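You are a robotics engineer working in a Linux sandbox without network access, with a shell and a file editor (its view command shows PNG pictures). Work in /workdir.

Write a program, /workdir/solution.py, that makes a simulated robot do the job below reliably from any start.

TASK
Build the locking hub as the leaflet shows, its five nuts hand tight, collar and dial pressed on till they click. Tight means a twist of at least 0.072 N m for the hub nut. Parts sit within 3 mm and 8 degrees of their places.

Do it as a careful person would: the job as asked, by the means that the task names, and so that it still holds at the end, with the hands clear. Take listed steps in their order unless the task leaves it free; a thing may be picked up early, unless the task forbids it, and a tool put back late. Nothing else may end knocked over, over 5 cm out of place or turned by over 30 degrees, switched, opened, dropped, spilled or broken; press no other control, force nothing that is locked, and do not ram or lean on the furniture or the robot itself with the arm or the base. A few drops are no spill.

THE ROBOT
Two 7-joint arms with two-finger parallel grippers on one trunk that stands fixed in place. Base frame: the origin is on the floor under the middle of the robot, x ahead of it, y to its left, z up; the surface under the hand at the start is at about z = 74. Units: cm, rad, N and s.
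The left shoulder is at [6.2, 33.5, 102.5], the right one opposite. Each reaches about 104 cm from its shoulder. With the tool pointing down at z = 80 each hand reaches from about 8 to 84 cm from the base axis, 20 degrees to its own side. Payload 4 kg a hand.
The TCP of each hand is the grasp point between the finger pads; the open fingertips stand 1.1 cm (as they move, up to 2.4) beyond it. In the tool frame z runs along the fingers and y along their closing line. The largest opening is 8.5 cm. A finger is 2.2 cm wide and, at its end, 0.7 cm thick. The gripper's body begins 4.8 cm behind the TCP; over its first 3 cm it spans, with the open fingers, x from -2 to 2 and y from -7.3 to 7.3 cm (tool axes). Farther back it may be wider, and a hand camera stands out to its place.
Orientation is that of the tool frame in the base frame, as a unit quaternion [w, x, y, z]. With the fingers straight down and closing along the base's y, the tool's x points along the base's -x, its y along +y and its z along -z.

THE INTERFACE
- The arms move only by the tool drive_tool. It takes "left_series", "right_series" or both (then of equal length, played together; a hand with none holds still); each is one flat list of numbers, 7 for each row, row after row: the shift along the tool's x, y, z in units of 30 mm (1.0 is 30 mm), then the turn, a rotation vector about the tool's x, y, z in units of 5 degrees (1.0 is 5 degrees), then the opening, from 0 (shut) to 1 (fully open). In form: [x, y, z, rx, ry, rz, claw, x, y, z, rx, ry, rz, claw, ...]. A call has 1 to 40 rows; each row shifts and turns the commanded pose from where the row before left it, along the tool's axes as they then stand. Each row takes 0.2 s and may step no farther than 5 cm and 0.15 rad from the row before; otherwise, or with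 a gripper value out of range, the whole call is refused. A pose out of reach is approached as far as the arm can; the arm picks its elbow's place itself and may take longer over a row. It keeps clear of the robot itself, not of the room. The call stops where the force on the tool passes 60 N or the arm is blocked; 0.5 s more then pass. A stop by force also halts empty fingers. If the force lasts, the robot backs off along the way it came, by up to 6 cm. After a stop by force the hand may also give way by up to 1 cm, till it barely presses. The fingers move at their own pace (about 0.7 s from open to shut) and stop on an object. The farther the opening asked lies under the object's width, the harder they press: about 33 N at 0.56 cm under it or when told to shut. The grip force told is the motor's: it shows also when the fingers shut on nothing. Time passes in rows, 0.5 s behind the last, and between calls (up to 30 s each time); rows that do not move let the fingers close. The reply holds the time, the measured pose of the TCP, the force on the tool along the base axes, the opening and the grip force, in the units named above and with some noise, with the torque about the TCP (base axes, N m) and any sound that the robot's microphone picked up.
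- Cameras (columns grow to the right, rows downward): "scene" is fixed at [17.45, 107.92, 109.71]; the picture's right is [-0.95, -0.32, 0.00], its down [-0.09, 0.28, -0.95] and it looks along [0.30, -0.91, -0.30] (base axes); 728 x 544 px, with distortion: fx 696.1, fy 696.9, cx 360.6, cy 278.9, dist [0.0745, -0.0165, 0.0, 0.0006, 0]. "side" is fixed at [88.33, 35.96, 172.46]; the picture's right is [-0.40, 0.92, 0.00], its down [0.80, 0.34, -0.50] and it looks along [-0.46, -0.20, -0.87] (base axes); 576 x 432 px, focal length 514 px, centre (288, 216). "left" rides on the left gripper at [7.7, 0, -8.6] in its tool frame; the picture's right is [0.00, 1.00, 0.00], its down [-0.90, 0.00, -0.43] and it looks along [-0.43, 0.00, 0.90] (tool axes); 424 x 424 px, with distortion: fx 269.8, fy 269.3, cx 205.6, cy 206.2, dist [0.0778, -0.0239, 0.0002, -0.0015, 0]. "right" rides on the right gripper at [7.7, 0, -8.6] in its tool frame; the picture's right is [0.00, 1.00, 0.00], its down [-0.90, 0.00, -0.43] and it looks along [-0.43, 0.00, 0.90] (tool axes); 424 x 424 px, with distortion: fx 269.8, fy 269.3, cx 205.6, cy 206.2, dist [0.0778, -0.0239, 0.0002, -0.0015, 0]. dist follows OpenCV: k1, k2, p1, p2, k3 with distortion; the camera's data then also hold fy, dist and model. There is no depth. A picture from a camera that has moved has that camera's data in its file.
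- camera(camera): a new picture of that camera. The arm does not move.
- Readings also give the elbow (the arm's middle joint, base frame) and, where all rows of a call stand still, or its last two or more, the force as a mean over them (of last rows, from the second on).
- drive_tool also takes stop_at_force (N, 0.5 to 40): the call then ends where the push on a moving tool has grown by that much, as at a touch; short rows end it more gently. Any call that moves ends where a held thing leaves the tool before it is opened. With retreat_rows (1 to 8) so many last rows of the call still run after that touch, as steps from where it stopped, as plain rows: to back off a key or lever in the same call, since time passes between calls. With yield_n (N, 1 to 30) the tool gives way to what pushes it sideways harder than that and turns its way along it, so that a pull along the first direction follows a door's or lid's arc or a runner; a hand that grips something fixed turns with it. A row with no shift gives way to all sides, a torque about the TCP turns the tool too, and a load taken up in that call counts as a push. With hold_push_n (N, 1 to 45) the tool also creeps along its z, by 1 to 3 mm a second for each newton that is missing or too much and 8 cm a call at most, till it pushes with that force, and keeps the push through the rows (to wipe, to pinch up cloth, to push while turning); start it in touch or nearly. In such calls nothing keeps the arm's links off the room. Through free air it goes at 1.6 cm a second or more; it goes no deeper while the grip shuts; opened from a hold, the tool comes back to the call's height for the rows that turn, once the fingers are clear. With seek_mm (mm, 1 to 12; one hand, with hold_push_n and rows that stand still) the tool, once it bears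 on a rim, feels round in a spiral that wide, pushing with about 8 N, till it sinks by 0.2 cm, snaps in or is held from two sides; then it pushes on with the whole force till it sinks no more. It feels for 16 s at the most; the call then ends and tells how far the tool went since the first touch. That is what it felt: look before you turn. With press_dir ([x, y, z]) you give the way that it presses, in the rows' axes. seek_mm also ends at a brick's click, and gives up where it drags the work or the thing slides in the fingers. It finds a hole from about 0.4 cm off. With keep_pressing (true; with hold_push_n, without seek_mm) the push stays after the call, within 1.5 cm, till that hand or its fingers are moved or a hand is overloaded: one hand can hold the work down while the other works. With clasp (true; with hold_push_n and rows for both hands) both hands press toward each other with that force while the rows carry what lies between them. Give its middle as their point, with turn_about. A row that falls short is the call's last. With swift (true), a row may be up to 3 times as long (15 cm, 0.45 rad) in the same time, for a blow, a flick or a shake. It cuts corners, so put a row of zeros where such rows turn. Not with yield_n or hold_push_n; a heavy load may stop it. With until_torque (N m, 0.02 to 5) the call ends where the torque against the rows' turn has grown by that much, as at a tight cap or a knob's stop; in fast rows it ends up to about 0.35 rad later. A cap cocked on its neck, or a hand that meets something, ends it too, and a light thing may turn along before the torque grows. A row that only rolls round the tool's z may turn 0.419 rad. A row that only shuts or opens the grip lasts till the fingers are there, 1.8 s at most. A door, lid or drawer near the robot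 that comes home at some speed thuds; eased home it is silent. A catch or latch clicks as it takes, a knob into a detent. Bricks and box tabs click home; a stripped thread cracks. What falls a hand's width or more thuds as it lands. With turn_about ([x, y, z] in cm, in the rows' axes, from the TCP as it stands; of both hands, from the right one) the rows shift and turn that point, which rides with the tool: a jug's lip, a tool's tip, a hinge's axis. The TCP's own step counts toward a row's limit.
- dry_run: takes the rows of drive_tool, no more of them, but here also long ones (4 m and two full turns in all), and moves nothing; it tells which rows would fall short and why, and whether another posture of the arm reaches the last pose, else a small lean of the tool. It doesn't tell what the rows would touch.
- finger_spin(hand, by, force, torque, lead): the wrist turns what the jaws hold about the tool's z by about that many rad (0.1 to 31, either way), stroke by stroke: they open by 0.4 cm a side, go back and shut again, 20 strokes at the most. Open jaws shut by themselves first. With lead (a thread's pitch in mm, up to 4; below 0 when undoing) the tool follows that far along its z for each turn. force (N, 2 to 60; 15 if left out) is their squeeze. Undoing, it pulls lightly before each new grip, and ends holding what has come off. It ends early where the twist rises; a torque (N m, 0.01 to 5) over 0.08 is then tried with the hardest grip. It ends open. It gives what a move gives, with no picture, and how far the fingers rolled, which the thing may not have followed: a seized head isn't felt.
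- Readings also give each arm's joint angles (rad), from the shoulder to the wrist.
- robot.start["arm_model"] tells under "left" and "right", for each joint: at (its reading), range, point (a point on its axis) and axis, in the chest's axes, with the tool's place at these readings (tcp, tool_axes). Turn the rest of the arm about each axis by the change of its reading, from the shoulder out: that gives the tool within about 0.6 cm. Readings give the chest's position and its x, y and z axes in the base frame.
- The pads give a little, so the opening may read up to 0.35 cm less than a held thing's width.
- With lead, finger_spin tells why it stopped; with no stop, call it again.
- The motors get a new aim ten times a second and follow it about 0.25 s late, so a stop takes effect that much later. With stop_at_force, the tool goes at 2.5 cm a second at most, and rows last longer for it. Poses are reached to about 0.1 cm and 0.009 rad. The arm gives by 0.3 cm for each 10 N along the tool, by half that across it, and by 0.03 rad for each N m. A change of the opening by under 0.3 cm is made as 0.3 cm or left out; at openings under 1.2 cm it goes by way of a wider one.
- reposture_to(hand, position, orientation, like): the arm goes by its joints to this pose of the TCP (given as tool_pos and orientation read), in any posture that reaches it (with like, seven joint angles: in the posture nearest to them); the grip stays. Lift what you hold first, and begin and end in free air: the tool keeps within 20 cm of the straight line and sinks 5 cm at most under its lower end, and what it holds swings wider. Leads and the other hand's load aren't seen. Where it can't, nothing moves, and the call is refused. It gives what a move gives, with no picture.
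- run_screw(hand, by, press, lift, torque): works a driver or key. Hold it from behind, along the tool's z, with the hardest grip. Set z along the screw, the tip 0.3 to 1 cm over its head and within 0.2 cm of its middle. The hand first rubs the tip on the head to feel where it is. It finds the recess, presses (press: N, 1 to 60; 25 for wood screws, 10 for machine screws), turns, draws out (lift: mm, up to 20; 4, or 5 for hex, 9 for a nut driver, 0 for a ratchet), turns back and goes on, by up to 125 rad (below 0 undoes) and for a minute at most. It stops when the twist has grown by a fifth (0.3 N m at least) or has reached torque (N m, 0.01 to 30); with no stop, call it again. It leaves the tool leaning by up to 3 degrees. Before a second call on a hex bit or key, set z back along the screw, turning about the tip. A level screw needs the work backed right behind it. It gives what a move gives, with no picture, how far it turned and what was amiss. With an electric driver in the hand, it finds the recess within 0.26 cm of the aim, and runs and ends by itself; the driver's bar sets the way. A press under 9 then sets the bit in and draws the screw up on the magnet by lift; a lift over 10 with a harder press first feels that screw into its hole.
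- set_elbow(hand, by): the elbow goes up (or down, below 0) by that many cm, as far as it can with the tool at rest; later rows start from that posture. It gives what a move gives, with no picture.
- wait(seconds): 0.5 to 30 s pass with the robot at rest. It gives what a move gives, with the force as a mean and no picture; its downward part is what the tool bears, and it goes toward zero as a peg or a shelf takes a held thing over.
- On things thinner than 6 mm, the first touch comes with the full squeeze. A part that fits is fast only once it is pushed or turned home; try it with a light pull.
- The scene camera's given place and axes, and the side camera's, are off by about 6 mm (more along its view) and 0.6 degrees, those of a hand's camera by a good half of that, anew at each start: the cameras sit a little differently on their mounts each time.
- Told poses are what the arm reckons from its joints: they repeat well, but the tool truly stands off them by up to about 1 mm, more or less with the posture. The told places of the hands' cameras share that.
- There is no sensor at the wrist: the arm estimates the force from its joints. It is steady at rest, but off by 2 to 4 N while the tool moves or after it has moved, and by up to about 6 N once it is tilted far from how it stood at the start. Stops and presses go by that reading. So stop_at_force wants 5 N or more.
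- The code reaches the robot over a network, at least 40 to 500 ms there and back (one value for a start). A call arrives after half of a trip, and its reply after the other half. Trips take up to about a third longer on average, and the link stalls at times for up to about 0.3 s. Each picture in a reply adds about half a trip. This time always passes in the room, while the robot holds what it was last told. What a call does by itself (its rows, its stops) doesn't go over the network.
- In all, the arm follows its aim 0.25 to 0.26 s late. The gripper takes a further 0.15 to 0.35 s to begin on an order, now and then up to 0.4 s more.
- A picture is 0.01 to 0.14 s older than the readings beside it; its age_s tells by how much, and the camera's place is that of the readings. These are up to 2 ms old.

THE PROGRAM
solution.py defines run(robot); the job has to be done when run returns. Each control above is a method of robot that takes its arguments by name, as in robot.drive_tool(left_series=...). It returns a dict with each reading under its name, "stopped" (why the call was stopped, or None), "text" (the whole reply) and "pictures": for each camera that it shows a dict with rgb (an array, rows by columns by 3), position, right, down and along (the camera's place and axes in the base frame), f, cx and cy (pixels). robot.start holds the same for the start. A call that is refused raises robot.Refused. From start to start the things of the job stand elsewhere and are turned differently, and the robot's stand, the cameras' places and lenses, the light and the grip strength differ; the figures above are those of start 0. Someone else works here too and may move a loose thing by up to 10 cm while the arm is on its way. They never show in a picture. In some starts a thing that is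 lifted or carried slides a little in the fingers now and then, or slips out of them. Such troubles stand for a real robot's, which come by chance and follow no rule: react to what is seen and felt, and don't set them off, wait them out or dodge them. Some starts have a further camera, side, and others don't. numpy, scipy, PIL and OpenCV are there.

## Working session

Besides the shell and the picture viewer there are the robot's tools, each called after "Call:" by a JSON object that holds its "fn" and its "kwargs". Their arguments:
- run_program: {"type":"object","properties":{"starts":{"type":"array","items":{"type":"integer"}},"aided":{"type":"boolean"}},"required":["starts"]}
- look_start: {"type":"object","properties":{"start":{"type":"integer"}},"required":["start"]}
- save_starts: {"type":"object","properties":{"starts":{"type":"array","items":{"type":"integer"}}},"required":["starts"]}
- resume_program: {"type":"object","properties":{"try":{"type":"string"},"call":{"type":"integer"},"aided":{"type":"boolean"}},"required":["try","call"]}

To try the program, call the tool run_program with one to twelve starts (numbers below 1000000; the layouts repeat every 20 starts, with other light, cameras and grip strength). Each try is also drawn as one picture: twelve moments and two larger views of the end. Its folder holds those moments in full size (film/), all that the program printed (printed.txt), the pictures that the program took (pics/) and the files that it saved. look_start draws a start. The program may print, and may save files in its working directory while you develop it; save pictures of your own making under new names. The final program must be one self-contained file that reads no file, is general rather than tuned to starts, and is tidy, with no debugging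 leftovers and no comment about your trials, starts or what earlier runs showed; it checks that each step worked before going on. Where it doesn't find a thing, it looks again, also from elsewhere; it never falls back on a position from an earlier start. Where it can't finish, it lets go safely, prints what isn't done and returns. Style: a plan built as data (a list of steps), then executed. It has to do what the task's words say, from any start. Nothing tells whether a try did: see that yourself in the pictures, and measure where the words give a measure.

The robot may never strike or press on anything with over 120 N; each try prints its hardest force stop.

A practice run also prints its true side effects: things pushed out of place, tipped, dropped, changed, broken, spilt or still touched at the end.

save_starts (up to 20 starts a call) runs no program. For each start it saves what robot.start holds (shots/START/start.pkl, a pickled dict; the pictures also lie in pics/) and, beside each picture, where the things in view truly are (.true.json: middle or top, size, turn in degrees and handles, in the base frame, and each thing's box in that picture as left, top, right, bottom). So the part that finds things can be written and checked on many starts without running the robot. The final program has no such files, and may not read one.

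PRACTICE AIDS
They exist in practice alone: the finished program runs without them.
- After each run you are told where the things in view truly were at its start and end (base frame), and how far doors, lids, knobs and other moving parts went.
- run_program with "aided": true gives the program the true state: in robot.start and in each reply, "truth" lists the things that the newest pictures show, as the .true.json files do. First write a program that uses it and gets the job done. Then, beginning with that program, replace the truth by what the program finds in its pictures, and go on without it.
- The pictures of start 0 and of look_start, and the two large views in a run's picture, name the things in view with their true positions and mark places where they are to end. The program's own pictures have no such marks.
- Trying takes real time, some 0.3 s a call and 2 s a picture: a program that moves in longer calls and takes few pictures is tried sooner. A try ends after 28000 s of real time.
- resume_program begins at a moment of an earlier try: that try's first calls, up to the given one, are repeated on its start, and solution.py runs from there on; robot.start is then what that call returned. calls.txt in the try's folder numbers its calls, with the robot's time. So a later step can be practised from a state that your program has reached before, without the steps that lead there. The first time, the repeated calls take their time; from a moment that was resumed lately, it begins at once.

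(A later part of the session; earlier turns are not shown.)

```bash
cd /workdir && cat src/40_hand.py src/45_bench.py
```

```text
# ----------------------------------------------------------------------------- moving a hand

class Trouble(Exception):
    """A step did not work out; the message tells what was seen or felt."""


class Hand:
    """An arm. Its poses are the TCP's, with the fingers down; at yaw 0 the camera is on the robot's side.
    `part` is what it holds, `held` that part's pose in the hand's frame and `width` the gap at which it was taken."""

    def __init__(self, robot, name, sounds):
        self.robot, self.name, self.sounds = robot, name, sounds
        self.side = 1 if name == "left" else -1
        self.shoulder = np.array([6.2, 33.5 * self.side, 102.5])
        self.mount, self.hub = np.zeros(6), None
        self.part = self.held = self.width = None
        self.opening = FULL_GAP
        self.note(robot.start)

    def note(self, reply):
        w, x, y, z = reply[self.name + "_orientation"]
        axes = Rotation.from_quat([x, y, z, w]).as_matrix() @ TOOL_IN_HAND
        self.pose = pose_from(reply[self.name + "_tool_pos"], axes)
        rolled = self.easy_yaw(self.pose) - self.side * reply[self.name + "_joint angles"][6]
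        self.pose[5] = rolled + wrap(self.pose[5] - rolled)
        self.gap = reply[self.name + "_finger_gap"]
        self.sounds.append(reply.get("heard", ""))
        self.reply = reply

    def easy_yaw(self, place, roll=0.0):
        """The yaw at a place at which the wrist is `roll` from the middle of its range, towards yaw 0."""
        away = place[:2] - self.shoulder[:2]
        return math.atan2(away[1], away[0]) + self.side * (math.pi - roll)

    def reaches(self, pose):
        """Whether the arm takes this pose with its elbow up and its wrist neither bent back nor too far in."""
        x, y, z = wrist = to_world(pose, [0.0, 0.0, WRIST]) - self.shoulder
        stretch = length(wrist)
        if not 25.0 < stretch < 72.0 or abs(pose[5] - self.easy_yaw(pose)) > 2.35:
            return False
        dip = math.acos((stretch ** 2 + FOREARM ** 2 - UPPER_ARM ** 2) / (2 * stretch * FOREARM)) - math.asin(z / stretch)
        forearm = turn_z(math.atan2(y, x)) @ turn([0.0, dip, 0.0])
        roll, bend, twist = Rotation.from_matrix(forearm.T @ -axes_of(pose)[:, ::-1]).as_euler("XYX")
        return lean_of(pose) < 0.2 or (abs(roll) < 1.9 and 0.4 < bend < 1.93 and abs(twist) < 2.5 and math.hypot(x, y) > 28)

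    def can_follow(self, poses):
        poses = [self.pose, *poses[::len(poses) // 39 + 1], poses[-1]]
        series = [value for one, other in zip(poses, poses[1:]) for value in self.row(one, other)]
        _CALLS[0] += 1  #DEV
        return "fall short" not in self.robot.dry_run(**{self.name + "_series": series})["text"]

    def way_to(self, goal, pivot=None):
        """Poses from here to a goal, along which the TCP swings round a pivot, or else the wrist round the shoulder."""
        pivot, lever = (self.shoulder, WRIST) if pivot is None else (pivot, 0.0)
        change = goal - self.pose
        count = math.ceil(max(length(change[:3]) / 3.0, (length(change[3:5]) + abs(change[5])) / 0.12, 1)) + 1
        way = np.linspace(self.pose, goal, count)
        leans = np.linspace(*(pose[3:5] @ turn_z(pose[5])[:2, :2] for pose in way[[0, -1]]), count)
        way[:, 3:5] = [turn_z(yaw)[:2, :2] @ lean for yaw, lean in zip(way[:, 5], leans)]
        away = np.array([to_world(pose, [0.0, 0.0, lever])[:2] - pivot[:2] for pose in way]) @ [1, 1j]
        swing = away[0] * (away[-1] / away[0]) ** np.linspace(0, 1, count) - away
        way[:, :2] += np.c_[swing.real, swing.imag]
        return way

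    def outline(self):
        """Points on the hand and on what it holds."""
        other = to_world(self.held, self.part.hull) if self.part else hand_surface(round(self.opening, 1))
        return np.r_[hand_surface(round(self.gap, 1)), other]

    def row(self, start, target):
        axes, next_axes = axes_of(start) @ TOOL_IN_HAND, axes_of(target) @ TOOL_IN_HAND
        spin = Rotation.from_matrix(axes.T @ next_axes).as_rotvec(degrees=True)
        return np.r_[(target - start)[:3] @ axes / 3, spin / 5, self.opening / FULL_GAP].tolist()

    def rows_between(self, start, target, step):
        change = target - start
        count = max(1, math.ceil(max(length(change[:3]) / step, (length(change[3:5]) + abs(change[5])) / 0.14)))
        poses = np.linspace(start, target, count + 1)
        return [self.row(one, other) for one, other in zip(poses, poses[1:])]

    def drive(self, rows, **options):
        """Plays rows; returns why they were stopped, if they were."""
        for first in range(0, len(rows), 40):
            series = [value for row in rows[first:first + 40] for value in row]
            self.note(self.robot.drive_tool(**{self.name + "_series": series}, **options))
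            log(self, options)  #DEV
            if self.reply["stopped"] or "out of reach" in self.reply["text"]:
                break
        return self.reply["stopped"] or ""

    def move(self, *targets, step=1.0, touch=None):
        """Goes through the poses in straight lines, `step` cm a row. With `touch` (N) it stops where
        it meets something, and tells whether it did."""
        poses = [self.pose, *targets]
        rows = [row for one, other in zip(poses, poses[1:]) for row in self.rows_between(one, other, step)]
        self.goal = targets[-1]  #DEV
        stopped = self.drive(rows, **({"stop_at_force": touch} if touch else {}))
        if self.part and abs(self.gap - self.width) > 0.4:
            raise Trouble(f"the {self.part.name} has left the fingers")
        if "left the tool" in stopped and not self.part and len(targets) == 1:
            return self.move(*targets, step=step, touch=touch)
        if stopped and not (touch and "force" in stopped):
            raise Trouble(f"the {self.name} hand was {stopped}")
        if "out of reach" in self.reply["text"] and length((self.pose - targets[-1])[:3]) > 1.0:
            raise Trouble(f"the {self.name} hand fell short")
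        return bool(stopped)

    def rise(self, z):
        """Goes straight up to this height, or as far as the arm can."""
        if self.pose[2] < z - 1.0:
            self.drive(self.rows_between(self.pose, raised(self.pose, z - self.pose[2]), 2.0))

    def straighten(self):
        """If the elbow or the wrist has strayed, the arm goes high up and takes its usual posture again."""
        joints = self.reply[self.name + "_joint angles"]
        if joints[1] < 0 or abs(joints[2]) > 0.6 or abs(joints[4]) > 1.0 or joints[5] < 0.1 or lean_of(self.pose) > 0.6:
            self.rise(HIGH)
            azimuth = self.easy_yaw(self.pose, math.pi)
            place = self.shoulder[:2] + polar(45.0, azimuth)
            x, y, z, w = Rotation.from_matrix(turn_z(self.easy_yaw(place, 1.6)) @ TOOL_IN_HAND).as_quat().tolist()
            with contextlib.suppress(self.robot.Refused):
                self.note(self.robot.reposture_to(hand=self.name, position=[*place.tolist(), HIGH], orientation=[w, x, y, z],
                                                  like=[-self.side * azimuth, 0.35, 0.0, 1.3, 0.0, 1.5, 1.6]))
            log(self, "reposture")  #DEV

    def stand(self, rows=1, **options):
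        return self.drive([[0.0] * 6 + [float(self.opening / FULL_GAP)]] * rows, **options)

    def grip(self, gap):
        self.opening = min(gap, FULL_GAP)
        self.stand()

    def spin(self, angle, torque):
        """Screws the nut between the fingers on; tells whether the twist rose to `torque`."""
        self.note(self.robot.finger_spin(hand=self.name, by=angle, force=15, torque=torque, lead=PITCH))
        self.opening = self.gap
        log(self, "spin")  #DEV
        return "torque" in (self.reply["stopped"] or "")

    def look(self):
        shot = self.robot.camera(camera=self.name)
        keep(self, shot)  #DEV
        return Picture(shot["pictures"][self.name], self.pose[:3], self.gap, self.mount)


# ----------------------------------------------------------------------------- what is on the table

class Bench:
    """The hub with what is built on it, and the other things as they were last seen."""

    def __init__(self, hub_pose):
        self.hub = Thing(list(HUB), hub_pose)
        self.built, self.others, self.doubts, self.strays = [], [], [], []
        self.posts = {WASHER_POST: WASHER, **{post: SPACER for post in SPACER_POSTS}}
        self.leaflet = self.rack = self.bare = None

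    def update(self, pictures):
        """Finds everything that is not built in yet, large things first, and the strays: patches of the
        mat that none of them explains."""
        self.bare = top_view(pictures, 0.0, ("mat",)) > 0.6
        mat = np.zeros(GRID.shape[:2], np.uint8)
        for patch in patches(self.bare)[:1]:
            cv2.fillConvexPoly(mat, cv2.convexHull(cells(patch)[:, ::-1].astype(np.int32)), 1)
        pictures = masked(pictures, [self.hub])
        self.leaflet = search_leaflet(pictures, self.hub.pose) or self.leaflet
        self.others = [self.leaflet] if self.leaflet else []
        pictures = masked(pictures, self.others)
        found = search_rack(pictures, self.posts, self.rack) or [self.rack] * bool(self.rack)
        self.rack = found[0] if found else None
        for part in STOCK:
            self.others += found
            pictures = masked(pictures, found)
            found = search_part(part, pictures, self.lacks(part), mat) if self.lacks(part) else []
        self.others += found
        covered = (top_view(masked(pictures, found), 0.5, NOT_MAT) > 0.6) * cv2.erode(mat, np.ones((15, 15), np.uint8))
        self.strays = patches(cv2.morphologyEx(covered, cv2.MORPH_OPEN, np.ones((3, 3), np.uint8)))

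    def lacks(self, part):
        """How many parts of this kind are neither built in nor known to lie about."""
        return STOCK[part] - sum(each.part is part for each in self.built + self.others)

    def loose(self, part):
        """The parts of this kind that are most to be trusted; a place where one was missed counts less."""
        def trust(thing):
            return thing.trust - 0.4 * sum(length(thing.pose[:2] - place) < 1.0 for place in self.doubts)

        things = [thing for thing in self.others if thing.part is part]
        return [thing for thing in things if trust(thing) > max(map(trust, things)) - 0.25]

    def on_mate(self, step):
        """The step's part, if it lies in its place already or, being a nut, on its way there."""
        entry, _, seat = step.part.heights
        for thing in self.others:
            off = compose(invert(compose(self.hub.pose, raised(step.site, seat))), thing.pose)
            if (thing.part is step.part and length(off[:2]) < 0.35 and lean_of(off) < 0.14
                    and off[2] < (entry - seat + 0.3 if step.part is NUT else 0.45)
                    and (step.part is not DIAL or abs(wrap(off[5], math.pi)) < 0.1)):
                return thing
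        return None

    def take(self, thing):
        self.others.remove(thing)
        self.posts.pop(thing.post, None)

    def build(self, step):
        self.built.append(step)
        self.hub.solids += [solid.moved(step.site[:2], step.part.heights[2]) for solid in step.part.solids]

    def crowding(self, points, but=None):
        """A cost that grows as these points come near any thing but one, and the least room that they leave."""
        room = np.array([each for thing in [self.hub] + self.others if thing is not but for each in thing.room(points)])
        return np.square(np.maximum(1.5 - room, 0)).sum(), room.min(initial=9.0)

    def heights(self, hub_as_block=False):
        """A top view of how high things stand, widened by a margin."""
        tops = np.full(GRID.shape[:2], TABLE, np.float32)
        hulls = [to_world(thing.pose, solid.hull()) for thing in [self.hub] + self.others for solid in thing.solids]
        if hub_as_block:
            hulls.append(to_world(self.hub.pose, with_z(HUB[0].corners, STUD_TOP)))
        for hull in sorted(hulls, key=lambda hull: hull[:, 2].max()):
            cv2.fillConvexPoly(tops, cv2.convexHull(cells(hull)[:, ::-1].astype(np.int32)), float(hull[:, 2].max()))
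        return cv2.dilate(tops, cv2.getStructuringElement(cv2.MORPH_ELLIPSE, (13, 13)))

    def route(self, hand, goal, pivot=None):
        """The hand's way to a pose, as high as it takes to clear all that is known to be there;
        a load is carried no higher than that."""
        way, outline = hand.way_to(goal, pivot), hand.outline()
        if not all(map(hand.reaches, way)):
            way = hand.way_to(goal)
        if hand.part:
            way[:-1, 2] = min(hand.pose[2], goal[2])
        tops = np.maximum(self.heights(bool(hand.part)), TABLE + BODY.height) + 1.2
        least = [pose[2] + (tops[tuple(cells(points).T)] - points[:, 2]).max()
                 for pose in way for points in [to_world(pose, outline)]]
        way[:, 2] = np.maximum(way[:, 2], maximum_filter1d(least, 3))
        return way

    def landings(self, hand, lean):
        """Poses with this lean in which the hand sets its load on a bare place, near ones first."""
        part, outline, found = hand.part, hand.outline(), []
        room = cv2.distanceTransform((self.bare & (self.heights() <= TABLE)).astype(np.uint8), cv2.DIST_L2, 5) * CELL
        stretch = np.linalg.norm(GRID - hand.shoulder[:2], axis=-1)
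        cost = (np.linalg.norm(GRID - hand.pose[:2], axis=-1) + 20 * np.maximum(part.radius + 4.5 - room, 0)
                + 20 * np.maximum(np.abs(stretch - 46) - 12, 0) + 20 * np.maximum(-hand.side * GRID[..., 1] - 10, 0))
        for spot in GRID[::8, ::8].reshape(-1, 2)[np.argsort(cost[::8, ::8].ravel())[:300]]:
            for yaw in sorted((hand.easy_yaw(spot, roll) for roll in (0.0, 0.8, -0.8, 1.4, -1.4)), key=lambda yaw: abs(yaw - hand.pose[5])):
                pose = leaning(make_pose((0.0, 0.0), 0.0, yaw), lean)
                pose[:2] = spot - part.middle(compose(pose, hand.held))[:2]
                pose[2] = TABLE - to_world(pose, outline)[:, 2].min()
                if all(length((pose - other) * [1, 1, 0, 0, 0, 10]) > 6 for other in found) and all(
                        hand.reaches(each) and self.crowding(to_world(each, outline))[1] > 1.4 for each in (pose, part.clear_of(pose))):
                    found.append(pose)
                    yield pose

    def landing(self, hand):
        """A pose that the arm can get to, in which the hand sets its load down as nearly upright as it can."""
        def fault(lean):
            pose = leaning(np.zeros(6), lean)
            held = compose(pose, hand.held)
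            fall = to_world(held, hand.part.hull)[:, 2].min() - to_world(pose, hand.outline())[:, 2].min()
            return hand.part.unrest(held) + 0.4 * fall

        best = min(np.arange(-28, 61) * 0.025, key=fault)
        for lean in (best, 0.8 * best, 0.0):
            for pose in itertools.islice(self.landings(hand, lean), 10):
                if hand.can_follow([*self.route(hand, raised(pose, 1.5)), pose]):
                    return pose
        raise Trouble(f"there is no room to set the {hand.part.name} down")


@dataclass(eq=False)
class Grasp:
    """A way to take a thing. `held` is its pose in the hand if it can be built in from this grasp;
    one without it only serves to bring the thing to a place with more room and to stand it up.
    One with a `draw` is no grasp at all: the shut fingertips press on the thing and draw it by that much."""
    hand: Hand
    thing: Thing
    pose: np.ndarray
    width: float
    opening: float
    cost: float
    held: np.ndarray = None
    draw: np.ndarray = None

    def approach(self, room):
        """The pose from which the fingers go in, with this much room under them."""
        top = to_local(self.pose, to_world(self.thing.pose, self.thing.part.hull))[:, 2].max()
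        return compose(self.pose, make_pose((0.0, 0.0), top + fingertip(self.width) + room))


def proper_grasps(thing, hand):
    part = thing.part
    x, y, yaw, tips = part.grip
    period = part.period or 0.2
    for flip in (1, -1) if y else (1,):
        held = make_pose((x, y * flip), -fingertip(part.width) - max(tips, TABLE - 0.05 - thing.pose[2]), yaw * flip)
        middle = round((hand.easy_yaw(thing.pose) + held[5] - thing.pose[5]) / period)
        for k in range(middle - round(2.5 / period), middle + round(2.5 / period) + 1) if not lean_of(thing.pose) else ():
            pose = compose(spun(thing.pose, k * period), invert(held))
            yield Grasp(hand, thing, pose, part.width, part.width + PLAY, 0.0, held)


def makeshift_grasps(thing, hand):
    """The fingers close along the part's level diameter, on all of it or on its wall, so that leaning
    the hand stands the part up."""
    part, (x, y, z), easy = thing.part, axes_of(thing.pose)[:, 2], hand.easy_yaw(thing.pose)
    middle, hull, wall = part.middle(thing.pose), to_world(thing.pose, part.hull), part.grip[1]
    yaws = np.arange(-2.2, 2.3, 0.2) if abs(z) > 0.97 else wrap(math.atan2(y, x) - easy + np.array([0, math.pi]))
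    leans = (0.0, -0.25, 0.25) if z > 0.97 else (-0.7, -0.58, -0.45, -0.25, 0.0, 0.3, 0.6, 0.9, 1.2)
    for yaw, lean in itertools.product(easy + yaws, leans):
        frame = leaning(make_pose(middle, middle[2], yaw), lean)
        held = compose(invert(frame), thing.pose)
        left = min(part.unrest(compose(leaning(np.zeros(6), later), held)) for later in np.arange(-0.45, 1.25, 0.1))
        width = part.width if wall else round(np.ptp(to_local(frame, hull)[:, 1]), 1)
        for side, shift, depth in itertools.product({wall, -wall}, (0, -0.6, 0.6), (0.65, 0.45, 0.3, 0.12)):
            pose = compose(frame, make_pose((shift, side), fingertip(width) - depth))
            yield Grasp(hand, thing, pose, width, width + 0.9, 3 * left + abs(lean) + 1.5 * abs(shift) + 3 * math.exp(-3 * depth))


def draws(bench, thing, hand):
    """The edge of the fingertips bears on the part's top, to draw it to where it has most room."""
    hull = to_world(raised(thing.pose, 0.2), thing.part.hull)

    def hindrance(draw):
        costs, rooms = zip(*(bench.crowding(hull + share * draw, thing) for share in (0.1, 0.25, 0.5, 1.0)))
        return sum(costs) - 50 * min(*rooms, 0.0) - length(thing.pose[:2] + draw[:2] - bench.hub.pose[:2])

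    draw = min(with_z(polar(3.5, np.arange(24) * math.pi / 12), 0.0), key=hindrance)
    top = hull[hull[:, 2] > hull[:, 2].max() - 0.1]
    lead = top @ draw / length(draw)
    spot = top[lead > lead.max() - 1.8].mean(0)
    for yaw, lean, side in itertools.product(np.arange(-2.2, 2.3, 0.2), (-0.5, -0.3, -0.12, 0.12, 0.3, 0.5), (0, -0.5, 0.5)):
        frame = leaning(make_pose(spot, spot[2], hand.easy_yaw(spot) + yaw), lean)
        pose = compose(frame, make_pose((-math.copysign(1.1, lean), side), fingertip(0.0)))
        yield Grasp(hand, thing, pose, 0.0, 0.0, abs(lean) + 2 * abs(side), draw=draw)


def best_grasp(bench, things, hands, least_room):
    """The roomiest proper grasp or, failing that, the best makeshift."""
    for kind in (proper_grasps, makeshift_grasps, functools.partial(draws, bench)):
        best, least = None, math.inf
        for grasp in sorted((grasp for thing in things for hand in hands for grasp in kind(thing, hand)), key=lambda g: g.cost):
            hand, pose = grasp.hand, grasp.pose
            cost = (grasp.cost + 0.15 * abs(pose[5] - hand.easy_yaw(pose, 1.6))
                    + 0.1 * max(-hand.side * pose[1], 0) + 0.004 * length(pose[:2] - hand.pose[:2]))
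            shut, open_ = (to_world(raised(pose, 0.12), hand_surface(round(gap, 1))) for gap in (grasp.width, grasp.opening))
            if cost < least and hand.reaches(pose) and shut[:, 2].min() > TABLE + 0.04:
                crowding, room = bench.crowding(open_ if grasp.draw is None else np.r_[open_, open_ + grasp.draw], grasp.thing)
                if grasp.held is None:
                    room = min(room + 0.05, bench.crowding(shut, grasp.thing)[1] + 0.15, *grasp.thing.room(open_))
                if room > least_room and cost + crowding < least:
                    best, least = grasp, cost + crowding
        if best:
            return best
    raise Trouble("no hand can get at it" if things else "it is not in sight")
```

```bash
cd /workdir && cat src/30_vision.py src/35_search.py
```

```text
# ----------------------------------------------------------------------------- pictures

# log(green / red) and log(green / blue), less the mat's
COLOURS = {"mat": (0.0, 0.0), "grey": (-0.21, -0.12), "brass": (-0.40, 0.38), "wood": (-0.48, 0.2),
           "copper": (-0.71, 0.36), "red": (-1.0, -0.08)}
NOT_MAT = tuple(COLOURS)[1:]


class Picture:
    """A hand camera's picture, taken with the TCP at `tool_place` and the fingers `gap` apart.
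    `mount` is that hand's correction of the camera's nominal pose."""

    def __init__(self, shot, tool_place, gap, mount):
        self.rgb = np.asarray(shot["rgb"], np.float32)
        grey = self.rgb.mean(-1, keepdims=True)
        self.soft = cv2.GaussianBlur(grey + 2.5 * (self.rgb - grey), (0, 0), 0.7)  # hues count more than shadows
        told = np.stack([shot["right"], shot["down"], shot["along"]], 1)
        self.told_axes = Rotation.from_matrix(told).as_matrix()
        self.focal = np.array([shot["f"], shot.get("fy", shot["f"])], float)
        self.centre = np.array([shot["cx"], shot["cy"]], float)
        self.dist = np.array(shot.get("dist", np.zeros(5)), float)
        self.mount = mount
        self.tool_axes = self.told_axes @ CAMERA_AXES.T
        self.tool_place = np.array(tool_place, float)
        self.told_place = self.tool_place + self.tool_axes @ CAMERA_PLACE
        self.clear = np.full(self.rgb.shape[:2], 255, np.uint8)
        corners = np.array([list(itertools.product(*box)) for box in hand_boxes(gap)])
        self.cover(corners @ self.tool_axes.T + self.tool_place, 5 if mount.any() else 35)
        self.past_hand, self.labels, self.screens = self.clear, {}, []

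    def camera(self, mount=None):
        mount = self.mount if mount is None else mount
        return self.told_place + self.told_axes @ mount[:3], self.told_axes @ turn(mount[3:])

    def project(self, points, mount=None):
        place, axes = self.camera(mount)
        seen = (points - place) @ axes
        depth = np.maximum(seen[..., 2], 0.5)
        x, y = np.clip(seen[..., 0] / depth, -1.3, 1.3), np.clip(seen[..., 1] / depth, -1.3, 1.3)
        k1, k2, p1, p2, k3 = self.dist
        r2 = x * x + y * y
        radial = 1 + r2 * (k1 + r2 * (k2 + r2 * k3))
        u = x * radial + 2 * p1 * x * y + p2 * (r2 + 2 * x * x)
        v = y * radial + p1 * (r2 + 2 * y * y) + 2 * p2 * x * y
        return np.stack([u, v], -1) * self.focal + self.centre

    def cover(self, hulls, margin):
        """Takes the pixels that these convex bodies cover out of use."""
        mask = np.full(self.rgb.shape[:2], 255, np.uint8)
        for hull in hulls:
            cv2.fillConvexPoly(mask, cv2.convexHull(np.round(self.project(hull)).astype(np.int32)), 0)
        self.clear = self.clear & cv2.erode(mask, np.ones((margin, margin), np.uint8))

    def without(self, solids, pose, margin=5):
        rest = copy.copy(self)
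        rest.cover([to_world(pose, solid.hull()) for solid in solids], margin)
        return rest

    def behind(self, solids, pose):
        """The same picture, in which edges that these solids hide are not looked for."""
        rest = copy.copy(self)
        rest.screens = self.screens + [(solids, pose)]
        return rest

    def within(self, pose):
        """The same picture, for things whose poses are given within another pose."""
        rest = copy.copy(self)
        rest.told_place, rest.told_axes = to_local(pose, self.told_place), axes_of(pose).T @ self.told_axes
        rest.screens = [(solids, compose(invert(pose), frame)) for solids, frame in self.screens]
        return rest

    def tint(self, *kinds):
        """1 where a pixel's colour is of one of these kinds, else 0."""
        if not self.labels:
            level = np.log(cv2.GaussianBlur(self.rgb, (0, 0), 1.0) + 12)
            chroma = level[..., 1:2] - level[..., [0, 2]]
            some = chroma[self.past_hand > 0][::7]
            mat = np.median(some[some[:, 0] >= np.percentile(some[:, 0], 80)], 0)
            for _ in range(3):
                mat = np.median(some[np.linalg.norm(some - mat, axis=1) < 0.1], 0)
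            nearest = np.argmin([np.linalg.norm(chroma - mat - colour, axis=-1) for colour in COLOURS.values()], 0)
            self.labels.update({kind: nearest == k for k, kind in enumerate(COLOURS)})
        return np.any([self.labels[kind] for kind in kinds], 0).astype(np.float32)

    def sample(self, image, pixels, mode=cv2.INTER_LINEAR):
        flat = pixels.reshape(-1, 2).astype(np.float32)
        grid = np.pad(flat, ((0, 1024 - len(flat) % 1024), (0, 0))).reshape(-1, 1024, 2)
        values = cv2.remap(image, grid, None, mode).reshape(-1, *image.shape[2:])
        return values[:len(flat)].reshape(*pixels.shape[:-1], *image.shape[2:])

    def shows(self, pixels):
        inside = ((pixels > 4) & (pixels < np.array(self.rgb.shape[1::-1]) - 5)).all(-1)
        return inside & (self.sample(self.clear, pixels, cv2.INTER_NEAREST) > 0)

    def edges(self, solids, pose, pitch=2.0):
        """The model's edge points that are in view, with their pixels and normals in the picture."""
        eye = to_local(pose, self.camera()[0])
        points, along = edges_seen(solids, eye, pitch * length(eye) / self.focal[0])
        places = to_world(pose, points)
        pixels = self.project(places)
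        keep = self.shows(pixels)
        for screen, frame in self.screens:
            local, eye = to_local(frame, places), to_local(frame, self.camera()[0])
            for solid in screen:
                keep &= ~solid.hides(local, eye)
        points, pixels = points[keep], pixels[keep]
        run = self.project(to_world(pose, points + 0.01 * along[keep])) - pixels
        normals = run[:, ::-1] * [1, -1] / (np.hypot(*run.T)[:, None] + 1e-9)
        return points, pixels, normals

    def contrast(self, pixels, normals):
        """Colour change across an edge, per pixel and relative to the brightness there."""
        one, other = (self.sample(self.soft, pixels + side * 0.6 * normals) for side in (-1, 1))
        return np.linalg.norm(one - other, axis=-1) / (1.2 * ((one + other).mean(-1) / 2 + 40))

    def match(self, solids, pose, reach):
        """For each model edge point, the picture's edge within `reach` pixels, and its weight."""
        points, pixels, normals = self.edges(solids, pose)
        steps = np.arange(-reach - 0.5, reach + 0.51, 0.5)
        profile = self.contrast(pixels[:, None] + steps[:, None] * normals[:, None], normals[:, None])
        before, middle, after = profile[:, :-2], profile[:, 1:-1], profile[:, 2:]
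        peaks = (middle >= before) & (middle > after)
        merit = peaks * np.sqrt(middle) * np.exp(-0.7 * (steps[1:-1] / reach) ** 2)
        best = np.arange(len(points)), merit.argmax(1)
        bend = np.minimum((before - 2 * middle + after)[best], -1e-6)
        offset = steps[1:-1][best[1]] + np.clip(0.25 * (before - after)[best] / bend, -0.3, 0.3)
        weight = peaks[best] * np.clip((middle[best] - 0.03) / 0.12, 0, 1)
        return points, pixels + offset[:, None] * normals, normals, weight


def scan(picture, solids, pose, span, step, yaws=(0.0,), count=1):
    """The `count` distinct shifts and turns of a pose that lay the model's edges best on the picture's."""
    shifts = with_z(square(span, step).reshape(-1, 2), 0.0)
    scores = np.zeros((len(yaws), len(shifts)))
    for k, yaw in enumerate(yaws):
        turned = spun(pose, yaw)
        points, _, normals = picture.edges(solids, turned, pitch=4.0)
        if len(points) >= 8:
            contrast = picture.contrast(picture.project(to_world(turned, points) + shifts[:, None]), normals)
            scores[k] = (contrast / (contrast + 0.12)).mean(1)
    found = []
    for _ in range(count):
        k, best = np.unravel_index(scores.argmax(), scores.shape)
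        found.append(spun(pose, yaws[k]) + np.r_[shifts[best], 0, 0, 0])
        scores[:, np.linalg.norm(shifts - shifts[best], axis=1) < 3 * step] = -1.0
    return found


def fit(pictures, solids, pose, spread, mount_spread=None, reaches=(4.0, 2.5, 1.5, 1.5)):
    """Fits a pose to the edges in the pictures. `spread` tells how far each of its six numbers may
    be off (0: fixed). With `mount_spread` the camera's mount is fitted too, in place.
    Returns the pose and the share of the model's edges that were found where they belong."""
    mount = pictures[0].mount
    spread = np.r_[spread, np.zeros(6) if mount_spread is None else mount_spread]
    free = np.flatnonzero(spread)
    prior = np.r_[pose, np.zeros(6)]
    state = np.r_[pose, mount]
    share = 0.0
    for reach in reaches:
        matches = [picture.match(solids, state[:6], reach) for picture in pictures]
        weight = np.concatenate([match[3] for match in matches])
        if len(weight) < 12:
            return state[:6], 0.0

        def misses(x):
            return np.concatenate([((picture.project(to_world(x[:6], points), x[6:]) - found) * normals).sum(1)
                                   for picture, (points, found, normals, _) in zip(pictures, matches)])

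        miss = misses(state)
        slopes = np.stack([(misses(state + 1e-4 * np.eye(12)[k]) - miss) / 1e-4 for k in free], 1)
        change = np.zeros(len(free))
        for _ in range(6):
            robust = 0.3 * weight / (1 + ((miss + slopes @ change) / (0.3 * reach)) ** 2)
            normal = slopes.T @ (slopes * robust[:, None]) + np.diag(spread[free] ** -2.0)
            change = -np.linalg.solve(normal, slopes.T @ (robust * miss) + (state - prior)[free] / spread[free] ** 2)
        state[free] += change
        if mount_spread is not None:
            mount[:] = state[6:]
        share = float(np.mean(np.minimum(3 * weight, 1) * (np.abs(miss + slopes @ change) < 0.9)))
    return state[:6], share


# ----------------------------------------------------------------------------- finding things

CELL = 0.25
GRID = np.stack(np.meshgrid(np.arange(12.0, 92.0, CELL), np.arange(-68.0, 68.0, CELL), indexing="ij"), -1)


def cells(points):
    """The row and column of each point in a top view."""
    return np.clip(np.round((points[:, :2] - GRID[0, 0]) / CELL).astype(int), 0, np.array(GRID.shape[:2]) - 1)


def masked(pictures, things):
    for thing in things:
        pictures = [picture.without(thing.solids, thing.pose) for picture in pictures]
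    return pictures


def top_view(pictures, z, colours):
    """The share of the pictures that show these colours on a level plane z over the table, nearer
    ones counting more; NaN where none shows the plane."""
    plane = with_z(GRID, TABLE + z).astype(np.float32)
    total, count = np.zeros((2, *GRID.shape[:2]), np.float32)
    for picture in pictures:
        pixels = picture.project(plane)
        weight = picture.shows(pixels) * (np.square(plane - picture.camera()[0]).sum(-1) / 1e3) ** -2
        total += weight * picture.sample(picture.tint(*colours), pixels)
        count += weight
    return np.where(count > 0, total / np.maximum(count, 1e-9), np.nan)


def patches(mask):
    """The connected patches of a top view, as arrays of points, the largest first."""
    count, labels = cv2.connectedComponents(mask.astype(np.uint8))
    return sorted((GRID[labels == k].astype(np.float32) for k in range(1, count)), key=len, reverse=True)


def ring_mean(view, inner, outer, least=0.6):
    """For each cell, the view's mean between two radii around it; NaN where too little is seen."""
    radius = np.linalg.norm(square(outer, CELL), axis=-1)
    kernel = ((radius >= inner) & (radius <= outer)).astype(np.float32)
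    total, seen = (cv2.filter2D(image, -1, kernel / kernel.sum(), borderType=cv2.BORDER_CONSTANT)
                   for image in (np.nan_to_num(view), np.isfinite(view).astype(np.float32)))
    return np.where(seen > least, total / np.maximum(seen, least), np.nan)


def peaks(score, least, apart, most):
    score = np.nan_to_num(score, nan=-1.0)
    for _ in range(most):
        best = np.unravel_index(score.argmax(), score.shape)
        if score[best] < least:
            return
        yield GRID[best], score[best]
        score[np.linalg.norm(GRID - GRID[best], axis=-1) < apart] = -1.0


def best_views(pictures, solids, pose, count):
    """The pictures that show most of a model's edges."""
    ranked = sorted(((len(picture.edges(solids, pose, 4.0)[0]), k) for k, picture in enumerate(pictures)), reverse=True)
    return [pictures[k] for points, k in ranked[:count] if points >= max(8, ranked[0][0] / 2)]


def search_hub(pictures):
    view = top_view(pictures, 1.0, NOT_MAT)
    score = ring_mean(view, 0.0, 8.0) - 0.5 * ring_mean(view, 11.0, 13.5)
    found = []
    for xy, _ in peaks(score, 0.6, 6.0, 6):
        pose = make_pose(xy)
        picture = best_views(pictures, HUB, pose, 1)[0]
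        pose, = scan(picture, [solid for solid in HUB[1:] if not solid.at.any()], pose, 4.0, 0.25)
        pose, = scan(picture, HUB, pose, 0.5, 0.25, np.arange(-math.pi, math.pi, 0.05))
        found.append(fit([picture], HUB, pose, [1, 1, 0.5, 0, 0, 0.1]))
    pose, share = max(found, key=lambda each: each[1], default=(None, 0.0))
    return make_pose(pose[:2], TABLE, pose[5]) if share > 0.5 else None


def search_leaflet(pictures, hub):
    """The stand's bottom edge is the longest side of the largest patch behind the hub that faces the robot."""
    behind = (GRID[..., 0] > hub[0] + 5) & (np.abs(GRID[..., 1] - hub[1]) < 42)
    covered = behind & (top_view(pictures, 0.0, NOT_MAT) > 0.6)
    covered = cv2.morphologyEx(covered.astype(np.uint8), cv2.MORPH_OPEN, np.ones((13, 13), np.uint8))
    for patch in patches(covered)[:1]:
        corners = cv2.approxPolyDP(cv2.convexHull(patch), 0.8, True)[:, 0]
        sides = [(b[1] - a[1], a, b) for b, a in zip(corners, np.roll(corners, -1, 0))]
        _, a, b = max(sides, key=lambda side: side[0] - 0.5 * (side[1][0] + side[2][0]))
        if length(b - a) > 20:
            pose = make_pose((a + b) / 2, TABLE, math.atan2(a[0] - b[0], b[1] - a[1]))
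            local = to_local(pose, with_z(patch, TABLE))
            edge = local[local[:, 0] < 2.0, 1]
            pose = compose(pose, make_pose((0.0, (edge.min() + edge.max()) / 2), 0.0))
            return Thing(leaflet_stand(np.ptp(edge) / 2 + 1.0), pose, slopes=True)
    return None


def locate(part, pictures, guess, span, spread=(0.5, 0.5, 0.08, 0.0, 0.0)):
    """The pose of a part within `span` of a guess, and the share of its edges that bear it out."""
    fits = [(guess, 0.0)]
    yaws = np.arange(-part.period / 2, part.period / 2 + 0.01, 0.08)
    for picture in best_views(pictures, part.solids, guess, 2):
        starts = scan(picture, part.solids, guess, span, 0.08, yaws, 3) + scan(picture, part.solids, guess, 0, 1, yaws)
        fits += [fit([picture], part.solids, start, [*spread, 0.2 * bool(part.period)], reaches=(2.5, 1.5, 1.5))
                 for start in starts]
    return max(fits, key=lambda each: each[1])


def search_rack(pictures, posts, last):
    """The wooden rack and the parts on these of its posts. It is turned much as it was when `last` seen,
    or else the way in which the parts are seen best."""
    for patch in patches(top_view(pictures, 1.6, ("wood", "brass", "copper")) > 0.5):
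        middle, sides, angle = cv2.minAreaRect(patch)
        if 15 < max(sides) < 22 and 10 < min(sides) < 16:
            pose = make_pose(middle, TABLE, math.radians(angle) + (sides[0] < sides[1]) * math.pi / 2)
            picture = best_views(pictures, RACK, pose, 1)[0]
            pose, = scan(picture, RACK[:1], pose, 0.8, 0.16, np.arange(-0.06, 0.07, 0.03))
            pose, _ = fit([picture], RACK[:1], pose, [1, 1, 0, 0, 0, 0.1])
            ways = []
            for rack in (pose, spun(pose, math.pi)):
                if last is None or abs(wrap(rack[5] - last.pose[5])) <= math.pi / 2:
                    ways.append([Thing(RACK, rack)])
                    for post, part in posts.items():
                        at, share = locate(part, pictures, compose(rack, make_pose(post, RACK_TOP)), 0.32)
                        ways[-1].append(Thing(part.solids, at, part, (1 + share) / 2, post))
            dbg('rack', *[np.array([thing.trust for thing in way]) for way in ways])  #DEV
            return [thing for thing in max(ways, key=lambda way: sum(thing.trust for thing in way)) if thing.trust > 0.68]
    return []


def search_part(part, pictures, most, mat):
    """Up to `most` parts of one kind that stand on the mat, of which `mat` is the outline in a top view."""
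    inner, outer, z = part.face
    view = top_view(pictures, z, part.colours)
    score = ring_mean(view, inner, outer) - ring_mean(view, outer + 0.4, outer + 1.0, 0.3)
    if inner:
        score -= 0.5 * np.nan_to_num(ring_mean(view, 0.0, inner - 0.5))
    found = []
    for xy, likeness in peaks(score * mat, 0.3, outer + 0.8, most + 3):
        pose, share = locate(part, pictures, make_pose(xy), 0.4 + 0.15 * outer)
        dbg("?", part.name, xy, likeness, pose, share)  #DEV
        if share > 0.45:
            found.append(Thing(part.solids, pose, part, (2 * likeness + share) / 3))
    return sorted(found, key=lambda thing: -thing.trust)[:most]
```

```bash
cd /workdir && cat src/36_lost.py; cat dev/hooks.py dev/x3.py dev/chaos.txt dev/pr.py dev/build.py; ls dev
```

```text
# ----------------------------------------------------------------------------- finding a part however it lies

def ground(things, xy):
    """How high upright things stand at these places."""
    tops = np.full(xy.shape[:-1], TABLE)
    for thing in things:
        local = (xy - thing.pose[:2]) @ turn_z(thing.pose[5])[:2, :2]
        for solid in thing.solids:
            tops = np.maximum(tops, (solid.margin(local) < -0.05) * (thing.pose[2] + solid.z1))
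    return tops


def orientations(part, step):
    spins = np.arange(0, part.period - 0.1, 0.35) if part in (NUT, DIAL) else [0.0]
    most = math.pi / 2 if part.reversible else math.pi
    for tilt in np.linspace(0, most, round(most / step) + 1):
        for azimuth in np.linspace(0, 2 * math.pi, max(1, round(2 * math.pi * math.sin(tilt) / step)), False):
            for spin in spins:
                pose = np.r_[0.0, 0.0, 0.0, polar(tilt, azimuth), azimuth + spin]
                yield pose - np.r_[part.middle(pose), 0.0, 0.0, 0.0]


def rests(part, tops, spots, cell):
    """For each orientation about its middle: the spots (cells of `tops`) over which the part would rest
    with support on all sides, and its middle's height there."""
    body, sides = np.r_[part.filling, part.hull], polar(1.0, np.arange(8) * math.pi / 4)
    for pose in orientations(part, 1.15 * cell / part.radius):
        points = to_world(pose, body)
        points = points[np.argsort(points[:, 2])]
        offsets = np.round(points[:, :2] / cell).astype(int) @ (tops.shape[1], 1)
        offsets, lowest = np.unique(offsets, return_index=True)
        points = points[lowest].astype(np.float32)
        lifts = tops.take(offsets[:, None] + spots) - points[:, 2:]
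        height = lifts.max(0)
        support = np.min([lifts[side].max(0) for side in sides @ points[:, :2].T > -0.4 * cell], 0)
        stable = height - support < 0.6 * cell
        if stable.any():
            yield pose, stable, height[stable]


def beyond(picture, things):
    """The picture for what may lie on or behind the things, and a mask of where their own edges are not."""
    new = np.ones(picture.clear.shape, np.uint8)
    for thing in things:
        picture = picture.behind(thing.solids, thing.pose)
    for thing in things:
        _, pixels, _ = picture.edges([solid.showing("tibjs") for solid in thing.solids], thing.pose, 1.0)
        new[tuple(np.round(pixels).astype(int).T[::-1])] = 0
    return picture, cv2.erode(new, np.ones((3, 3), np.uint8))


def edge_maps(picture, new, reach):
    """For each of six directions, how clearly an edge runs that way within `reach` pixels of each pixel."""
    pixels = np.stack(np.meshgrid(*map(np.arange, new.shape[::-1])), -1)
    contrast = np.array([picture.contrast(pixels, normal) for normal in polar(1.0, np.arange(6) * math.pi / 6)])
    clarity = np.maximum(contrast - np.roll(contrast, 3, 0) - 0.015, 0)
    disc = (np.linalg.norm(square(reach, 1), axis=-1) < reach + 0.5).astype(np.uint8)
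    maps = np.array([cv2.dilate(each / (each + 0.08) * new * (picture.clear > 0), disc) for each in clarity], np.float32)
    return maps - 0.5 * maps.mean(0)


def likely_rests(part, views, things, place, span):
    """The resting poses whose edges lie best on the pictures', on a coarse grid and unlike each other."""
    cell = max(0.25, part.radius / 8)
    grid = place[:2] + square(span + part.radius + part.height, cell)
    tops = ground(things, grid)
    level = with_z(grid, tops + part.height / 2)
    tinted = np.mean([picture.sample(picture.tint(*part.colours), picture.project(level)) for picture, _ in views], 0)
    tinted = cv2.dilate(tinted, np.ones((17, 17) if part.radius > 1 else (7, 7), np.uint8))
    slope = ground([thing for thing in things if thing.slopes], grid) > TABLE
    spots = np.flatnonzero((tinted > 0.4) & ~slope & (np.linalg.norm(grid - place[:2], axis=-1) <= span))
    maps = [edge_maps(picture, new, round(0.55 * cell * picture.focal[0] / length(picture.camera()[0] - place)))
            for picture, new in views]
    found = []
    for pose, stable, heights in rests(part, tops.astype(np.float32), spots, cell) if len(spots) else ():
        middles = with_z(grid.reshape(-1, 2)[spots[stable]], heights)
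        scores = []
        for (picture, _), clarity in zip(views, maps):
            points, along = edges_seen(part.wire, to_local(pose, picture.camera()[0] - place), 2 * cell)
            some = slice(0, None, len(points) // 40 + 1)
            points = to_world(pose, points[some])
            run = picture.project(place + points + 0.01 * along[some] @ axes_of(pose).T) - picture.project(place + points)
            way = np.round(np.arctan2(run[:, 1], run[:, 0]) * 6 / math.pi + 3).astype(int) % 6
            pixels = np.round(picture.project(middles[:, None] + points)).astype(int).clip(0, len(picture.clear) - 1)
            scores.append(clarity[way, pixels[..., 1], pixels[..., 0]].sum(1) / (len(points) + 2))
        score = np.average(np.sort(scores, 0), 0, np.arange(1, len(views) + 1))
        found += [(score[k], middles[k], pose + np.r_[middles[k], 0, 0, 0]) for k in np.argsort(-score)[:20]]
    chosen = np.zeros((0, 6))
    for _, middle, pose in sorted(found, key=lambda each: -each[0]):
        apart, axis = np.linalg.norm(chosen[:, :3] - middle, axis=1), axes_of(pose)[:, 2]
        alike = (apart < 4 * cell) & (chosen[:, 3:] @ axis > 0.94)
        if len(chosen) < 48 and alike.sum() < 2 and (apart < 10 * cell).sum() < (16 if span > 8 else 36):
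            chosen = np.r_[chosen, [np.r_[middle, axis]]]
            yield pose


def toothed(picture, pose):
    """How clearly the gear's 24 teeth show where this pose puts them: 1 or more if as well as they should."""
    angles = np.linspace(0, 2 * math.pi, 192, False)
    face = GEAR.solids[0].z1 * (to_local(pose, picture.camera()[0])[2] > 0.5)
    level = picture.sample(picture.rgb, picture.project(to_world(pose, with_z(polar(2.68, angles), face)))).mean(1)
    return abs(np.mean(np.log(level + 10) * np.exp(24j * angles))) / (0.03 + 0.11 * abs(axes_of(pose)[2, 2]))


def settle(part, views, guess, free=1.0):
    """Fits a pose near a guess. Tells how well edges that are no other thing's, and colours, bear it out."""
    spread = np.array([0.4, 0.4, 0.4 * free, 0.3 * free, 0.3 * free, 0.3 * bool(part.period)])
    pictures = [picture.within(guess) for picture, _ in views]
    pose = compose(guess, fit(pictures, part.wire, np.zeros(6), spread, reaches=(5.0, 3.0, 2.0, 1.5))[0])
    hits, tints = [], []
    for picture, new in views:
        points, pixels, _, weight = picture.match(part.wire, pose, 1.5)
        near = np.linalg.norm(pixels - picture.project(to_world(pose, points)), axis=1) < 0.9
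        hits += list(np.minimum(3 * weight, 1) * near * (0.3 + 0.7 * picture.sample(new, pixels, cv2.INTER_NEAREST)))
        tints.append(picture.sample(picture.tint(*part.colours), picture.project(to_world(pose, part.filling))).mean())
    teeth = 0.5 + 0.5 * max(toothed(picture, pose) for picture, _ in views) if part is GEAR else 1.0
    return pose, sum(hits) / (len(hits) + 20) * min(np.mean(tints) / 0.6, 1.0) * min(teeth, 1.0)


def lettered(pictures, pose):
    """Whether the cover's upper face shows its white lettering."""
    angles = np.linspace(0, 2 * math.pi, 200)
    face = to_world(pose, with_z(np.concatenate([polar(radius, angles) for radius in (3.0, 3.2, 3.4, 3.6)]), COVER.height))
    levels = [picture.sample(picture.soft, picture.project(face)).mean(1) + 10 for picture in pictures]
    return np.median([np.mean(level > 1.7 * np.median(level)) for level in levels]) > 0.04


def overturned(part, pose, z):
    """Upside down, about the point on its axis at this height."""
    return compose(pose, np.array([0.0, 0.0, 2 * z, math.pi, 0.0, 0.0]))


def search_lost(part, pictures, things, place, span, seat):
    """The part as it rests on or beside the things within `span` of a place, or on its seat there.
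    Its trust is over 1 by as much as the pictures bear it out."""
    around = place[:2] + square(span + 5.0, 2.0).reshape(-1, 2)
    things = [thing for thing in things if min(thing.room(with_z(around, thing.pose[2]))) < 2.0]
    views = [beyond(picture, things) for picture in pictures]

    def tried(guess):
        pose, share = settle(part, views, guess)
        points = to_world(pose, part.filling)
        dbg('  cand', part.middle(guess), round(np.degrees(lean_of(guess))), '->', to_world(pose, [0, 0, part.height / 2]), round(np.degrees(lean_of(pose))), share) if VERBOSE else 0  #DEV
        return share - np.mean(points[:, 2] < ground(things, points[:, :2]) - 0.25), tuple(pose)

    guesses = [seat if length(seat[:2] - place[:2]) < span else make_pose(place), *likely_rests(part, views, things, place, span)]
    share, pose = max(map(tried, guesses))
    other_ways = [overturned(part, np.array(pose), z) for z in (part.middle(np.zeros(6))[2], part.height / 2)]
    share, pose = max((share, pose), *(tried(spun(way, angle))
                                       for way in other_ways for angle in np.arange(0, part.period + 0.01, 0.3)))
    pose = np.array(pose)
    if (part.reversible or part is COVER) and lean_of(pose) > math.pi / 2:
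        pose = overturned(part, pose, part.height / 2)
    if lean_of(pose) * part.radius < 0.16:
        level = make_pose(part.middle(pose), pose[2], pose[5])
        support = ground(things, to_world(level, part.filling[part.filling[:, 2] < 0.01])[:, :2]).max()
        level[2] = support if abs(support - level[2]) < 0.35 else level[2]
        pose = settle(part, views, level, 0.0)[0] * [1, 1, 1, 0, 0, 1]
    if part is COVER and lean_of(pose) < 1.0 and not lettered(pictures, pose):
        pose = overturned(part, pose, part.height / 2)
    return Thing(part.solids, pose, part, 1.0 + max(share, 0.0))
VERBOSE=False
import pickle as _pickle, os as _os
_TRUTH=[None]; _N=[0]; _CALLS=[0]; _T=[0.0]
np.set_printoptions(suppress=True,linewidth=250,precision=3,legacy='1.25')
_LOG=open('motion.txt','a')
def log(h,options):
    r=h.reply; _CALLS[0]+=1; _T[0]=r['t']
    print('c%d t%.1f'%(_CALLS[0],r['t']),h.name[0],'pose',h.pose,'err',h.pose-getattr(h,'goal',h.pose),'gap',h.gap,'F',r.get(h.name+'_wrist_force'),r.get(h.name+'_grip_force'),'q',r[h.name+'_joint angles'],options,'|',said(r),file=_LOG,flush=True)
def keep(h,reply):
    _CALLS[0]+=1
    shot=dict(reply['pictures'][h.name]); T=_TRUTH[0]=reply.get('truth')
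    _pickle.dump(dict(pictures={h.name:shot},hand=h.name,pose=h.pose.copy(),gap=h.gap,mount=h.mount.copy(),t=h.reply['t'],truth=T,hub=h.hub,part=h.part and h.part.name,held=h.held,call=_CALLS[0]),open('p%03d.pkl'%_N[0],'wb'))
    print('c%d   pic'%_CALLS[0],_N[0],file=_LOG,flush=True); _N[0]+=1
    if T and h.part:
        for t in T:
            if t['name']==h.part.name and length(np.array(t['centre'])-h.pose[:3])<8:
                print('# true in hand',to_local(h.pose,np.array(t['centre']))-[0,0,h.part.height/2],'tilt',t.get('tilt'),'yaw',round(wrap(np.radians(t['yaw'])-h.pose[5]),3),file=_LOG,flush=True)
def dbg(*a):
    print('# [%d]'%(_N[0]-1),*[np.round(x,3) if isinstance(x,(np.ndarray,float,np.floating)) else str(x).replace('array','').replace('  ',' ') for x in a],file=_LOG,flush=True)
def said(r): return ' '.join(l for l in r['text'].split('\n') if not l.startswith(('left_','right_','left j','right j','chest','t:','truth')))[:300]
def stamp(job,step,trouble=None):
    print('## call',_CALLS[0],'t',_T[0],step.title,'TROUBLE %s'%trouble if trouble else '',file=_LOG,flush=True)
    if not trouble:
        idx=lambda st:PLAN.index(st)
        b=job.bench
        S=dict(step=idx(step),calls=_CALLS[0],surveys=job.surveys,hand=job.hands.index(job.hand),hands=[(h.mount,h.hub,None,h.opening) for h in job.hands],
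               bench=b and dict(hub=b.hub.pose,built=[idx(s) for s in b.built],others=[(t.part and t.part.name,t.pose,t.trust,t.post,None if t.part else 'rack' if t.solids is RACK else t.solids[0].corners[0,1]) for t in b.others],posts=list(b.posts),bare=np.packbits(b.bare)))
        _pickle.dump(S,open('state%04d.pkl'%_CALLS[0],'wb'))
def resume(job,left):
    f='/workdir/dev/resume.txt'
    if job.hands[0].robot.start['t']<1 or not _os.path.exists(f): return left
    S=_pickle.load(open(open(f).read().strip(),'rb')); _CALLS[0]=S['calls']; job.surveys=S['surveys']; job.hand=job.hands[S['hand']]
    for h,(m,hub,aim,o) in zip(job.hands,S['hands']): h.mount,h.hub,h.opening=m,hub,o
    B=S['bench']; b=job.bench=Bench(B['hub']); P={p.name:p for p in STOCK}
    for k in B['built']: b.build(PLAN[k])
    for n,pose,tr,post,x in B['others']:
        t=Thing(P[n].solids,pose,P[n],tr,post) if n else Thing(RACK,pose) if isinstance(x,str) else Thing(leaflet_stand(x),pose,slopes=True)
        if not n and not isinstance(x,str): b.leaflet=t
        if isinstance(x,str): b.rack=t
        b.others.append(t)
    b.posts={k:v for k,v in b.posts.items() if k in B['posts']}; b.bare=np.unpackbits(B['bare'])[:GRID[...,0].size].reshape(GRID.shape[:2])>0
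    return PLAN[S['step']:]

def pack_things(things): return [(t.part and t.part.name,t.pose,None if t.part else 'rack' if t.solids is RACK else ('hub',[(type(s).__name__,s.__dict__) for s in t.solids])) for t in things]
def note_search(step,hand,pictures,things,place,span,pose,share):
    T=[t for t in _TRUTH[0] or [] if t['name']==step.part.name]; c=to_world(pose,[0,0,step.part.height/2]); _S=1
    t=min(T,key=lambda t:length(t['centre']-c),default=None)
    dbg('search',step.part.name,np.array(place),span,'found',c,'tilt',round(np.degrees(lean_of(pose))),share,'true',t and (t['centre'],t['tilt']))
    _pickle.dump(dict(part=step.part.name,site=step.site,pics=list(range(_N[0]-len(pictures),_N[0])),things=pack_things(things),place=place,span=span,pose=pose,share=share,hub=hand.hub),open('s%03d.pkl'%_N[0],'wb'))
_CH=dict(arm=False,done=set(),rng=None,steps=range(1,7),p=0.8,last=7)
exec(open('/workdir/dev/chaos.txt').read())
_drive=Hand.drive; _offer=Job.offer; _run=run
def drive(self,rows,**o):
    if _CH['arm'] and self.part and not o and len(rows)>=4 and length(np.array(rows)[:,:2].sum(0))>0.5:
        _CH['arm']=False; k=_CH['rng'].integers(0,len(rows)-1); n=len(rows)
        rows=[list(r) for r in rows[:k+3]]
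        for r in rows[k:]: r[6]=min(1,(self.width+2)/8.5)
        _drive(self,rows); _drive(self,[[0]*7]); dbg('CHAOS',self.part.name,k,n,self.pose[:3]-self.hub[:3]); return "the held thing left the tool"
    return _drive(self,rows,**o)
def offer(self,hand,step,*a):
    k=PLAN.index(step)
    _CH['arm']=k in _CH['steps'] and k not in _CH['done'] and _CH['rng'].random()<_CH['p']; _CH['done'].add(k)
    try: return _offer(self,hand,step,*a)
    finally: _CH['arm']=False
Hand.drive=drive; Job.offer=offer
def run(robot):
    _CH['rng']=np.random.default_rng(int(robot.start['pictures']['scene']['rgb'].astype(int).sum())%100000)
    if 'keep' in _CH: PLAN[:]=[PLAN[k] for k in _CH['keep']]
    _run(robot)
_fetch=Job.fetch
def fetch(self,step):
    k=PLAN.index(step)
    if k in _CH.get('flip',()) and ('f',k) not in _CH['done']:
        _CH['done'].add(('f',k)); _CH['done'].add(k); th=self.reach_for(self.bench.loose(step.part)).thing; self.free_hands()
        th.pose=overturned(step.part,th.pose,step.part.height/2); th.trust=1.9; dbg('CHAOS flip',step.part.name)
    return _fetch(self,step)
Job.fetch=fetch
_CH.update(steps=range(7,18),p=0.5,flip=(2,6,12))
import sys,re,math,glob
for d in sorted(sum([glob.glob(f'/workdir/runs/{a}*') for a in sys.argv[1:]],[])):
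    L=open(d+'/motion.txt').read().splitlines(); out=[]
    for k,l in enumerate(L):
        if '] press ' in l:
            m=re.search(r't[\d.]+ (\w) pose \[(.*?)\] err \[(.*?)\] gap ([\d.]+) F (\[.*?\]) ([\d.]+) .*force.: (\d+)',L[k-1])
            p=[float(x) for x in m[2].split()]; e=[float(x) for x in m[3].split()]; c,s=math.cos(p[5]),math.sin(p[5])
            out.append('%s%s z%.2f y%.2f g%s%s'%(m[1],m[7],e[2]-4,-s*e[0]+c*e[1],m[4],'*' if 'snap' in L[k-1] else ''))
    print(d[-8:],' | '.join(out))
import sys,glob
final='--final' in sys.argv
extra=[a for a in sys.argv[1:] if not a.startswith('--')]
fs=sorted(glob.glob('/workdir/src/[0-9]*.py'))
s=''.join(open(f).read() for f in fs)
if final: s=''.join(l for l in s.splitlines(True) if not l.rstrip().endswith('#DEV'))
else: s+='\n'+open('/workdir/dev/hooks.py').read()+''.join('\n'+open('/workdir/dev/'+e).read() for e in extra)
open('/workdir/solution.py','w').write(s.rstrip()+'\n')
compile(s,'solution.py','exec'); print(len(s.splitlines()),'lines')
a.out
a.png
b.out
b.png
ba0.py
build.py
c.png
chaos.txt
d.png
data.py
dims.py
dims2.py
dims3.py
e1.py
e10.py
e11.py
e2.py
e3.py
e4.py
e5.py
e6.py
e7.py
e8.py
e9.py
ev.py
g.py
gear_a.txt
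gear_b.txt
geo.py
hooks.py
hubfit0.pkl
hubfit1.pkl
lib0.py
lib1.py
load.py
ls.py
mont.py
nut_a.txt
nut_b.txt
pk.py
pr.py
sl.py
st.py
sub.py
t1.py
t10.py
t11.py
t12.py
t13.py
t14.py
t15.py
t2.py
t3.py
t4.py
t5.py
t6.py
t7.py
t8.py
t9.py
t_draw.py
tr.py
truth.py
up.py
v.py
x1.py
x2.py
x3.py
x4.py
x5.py
```

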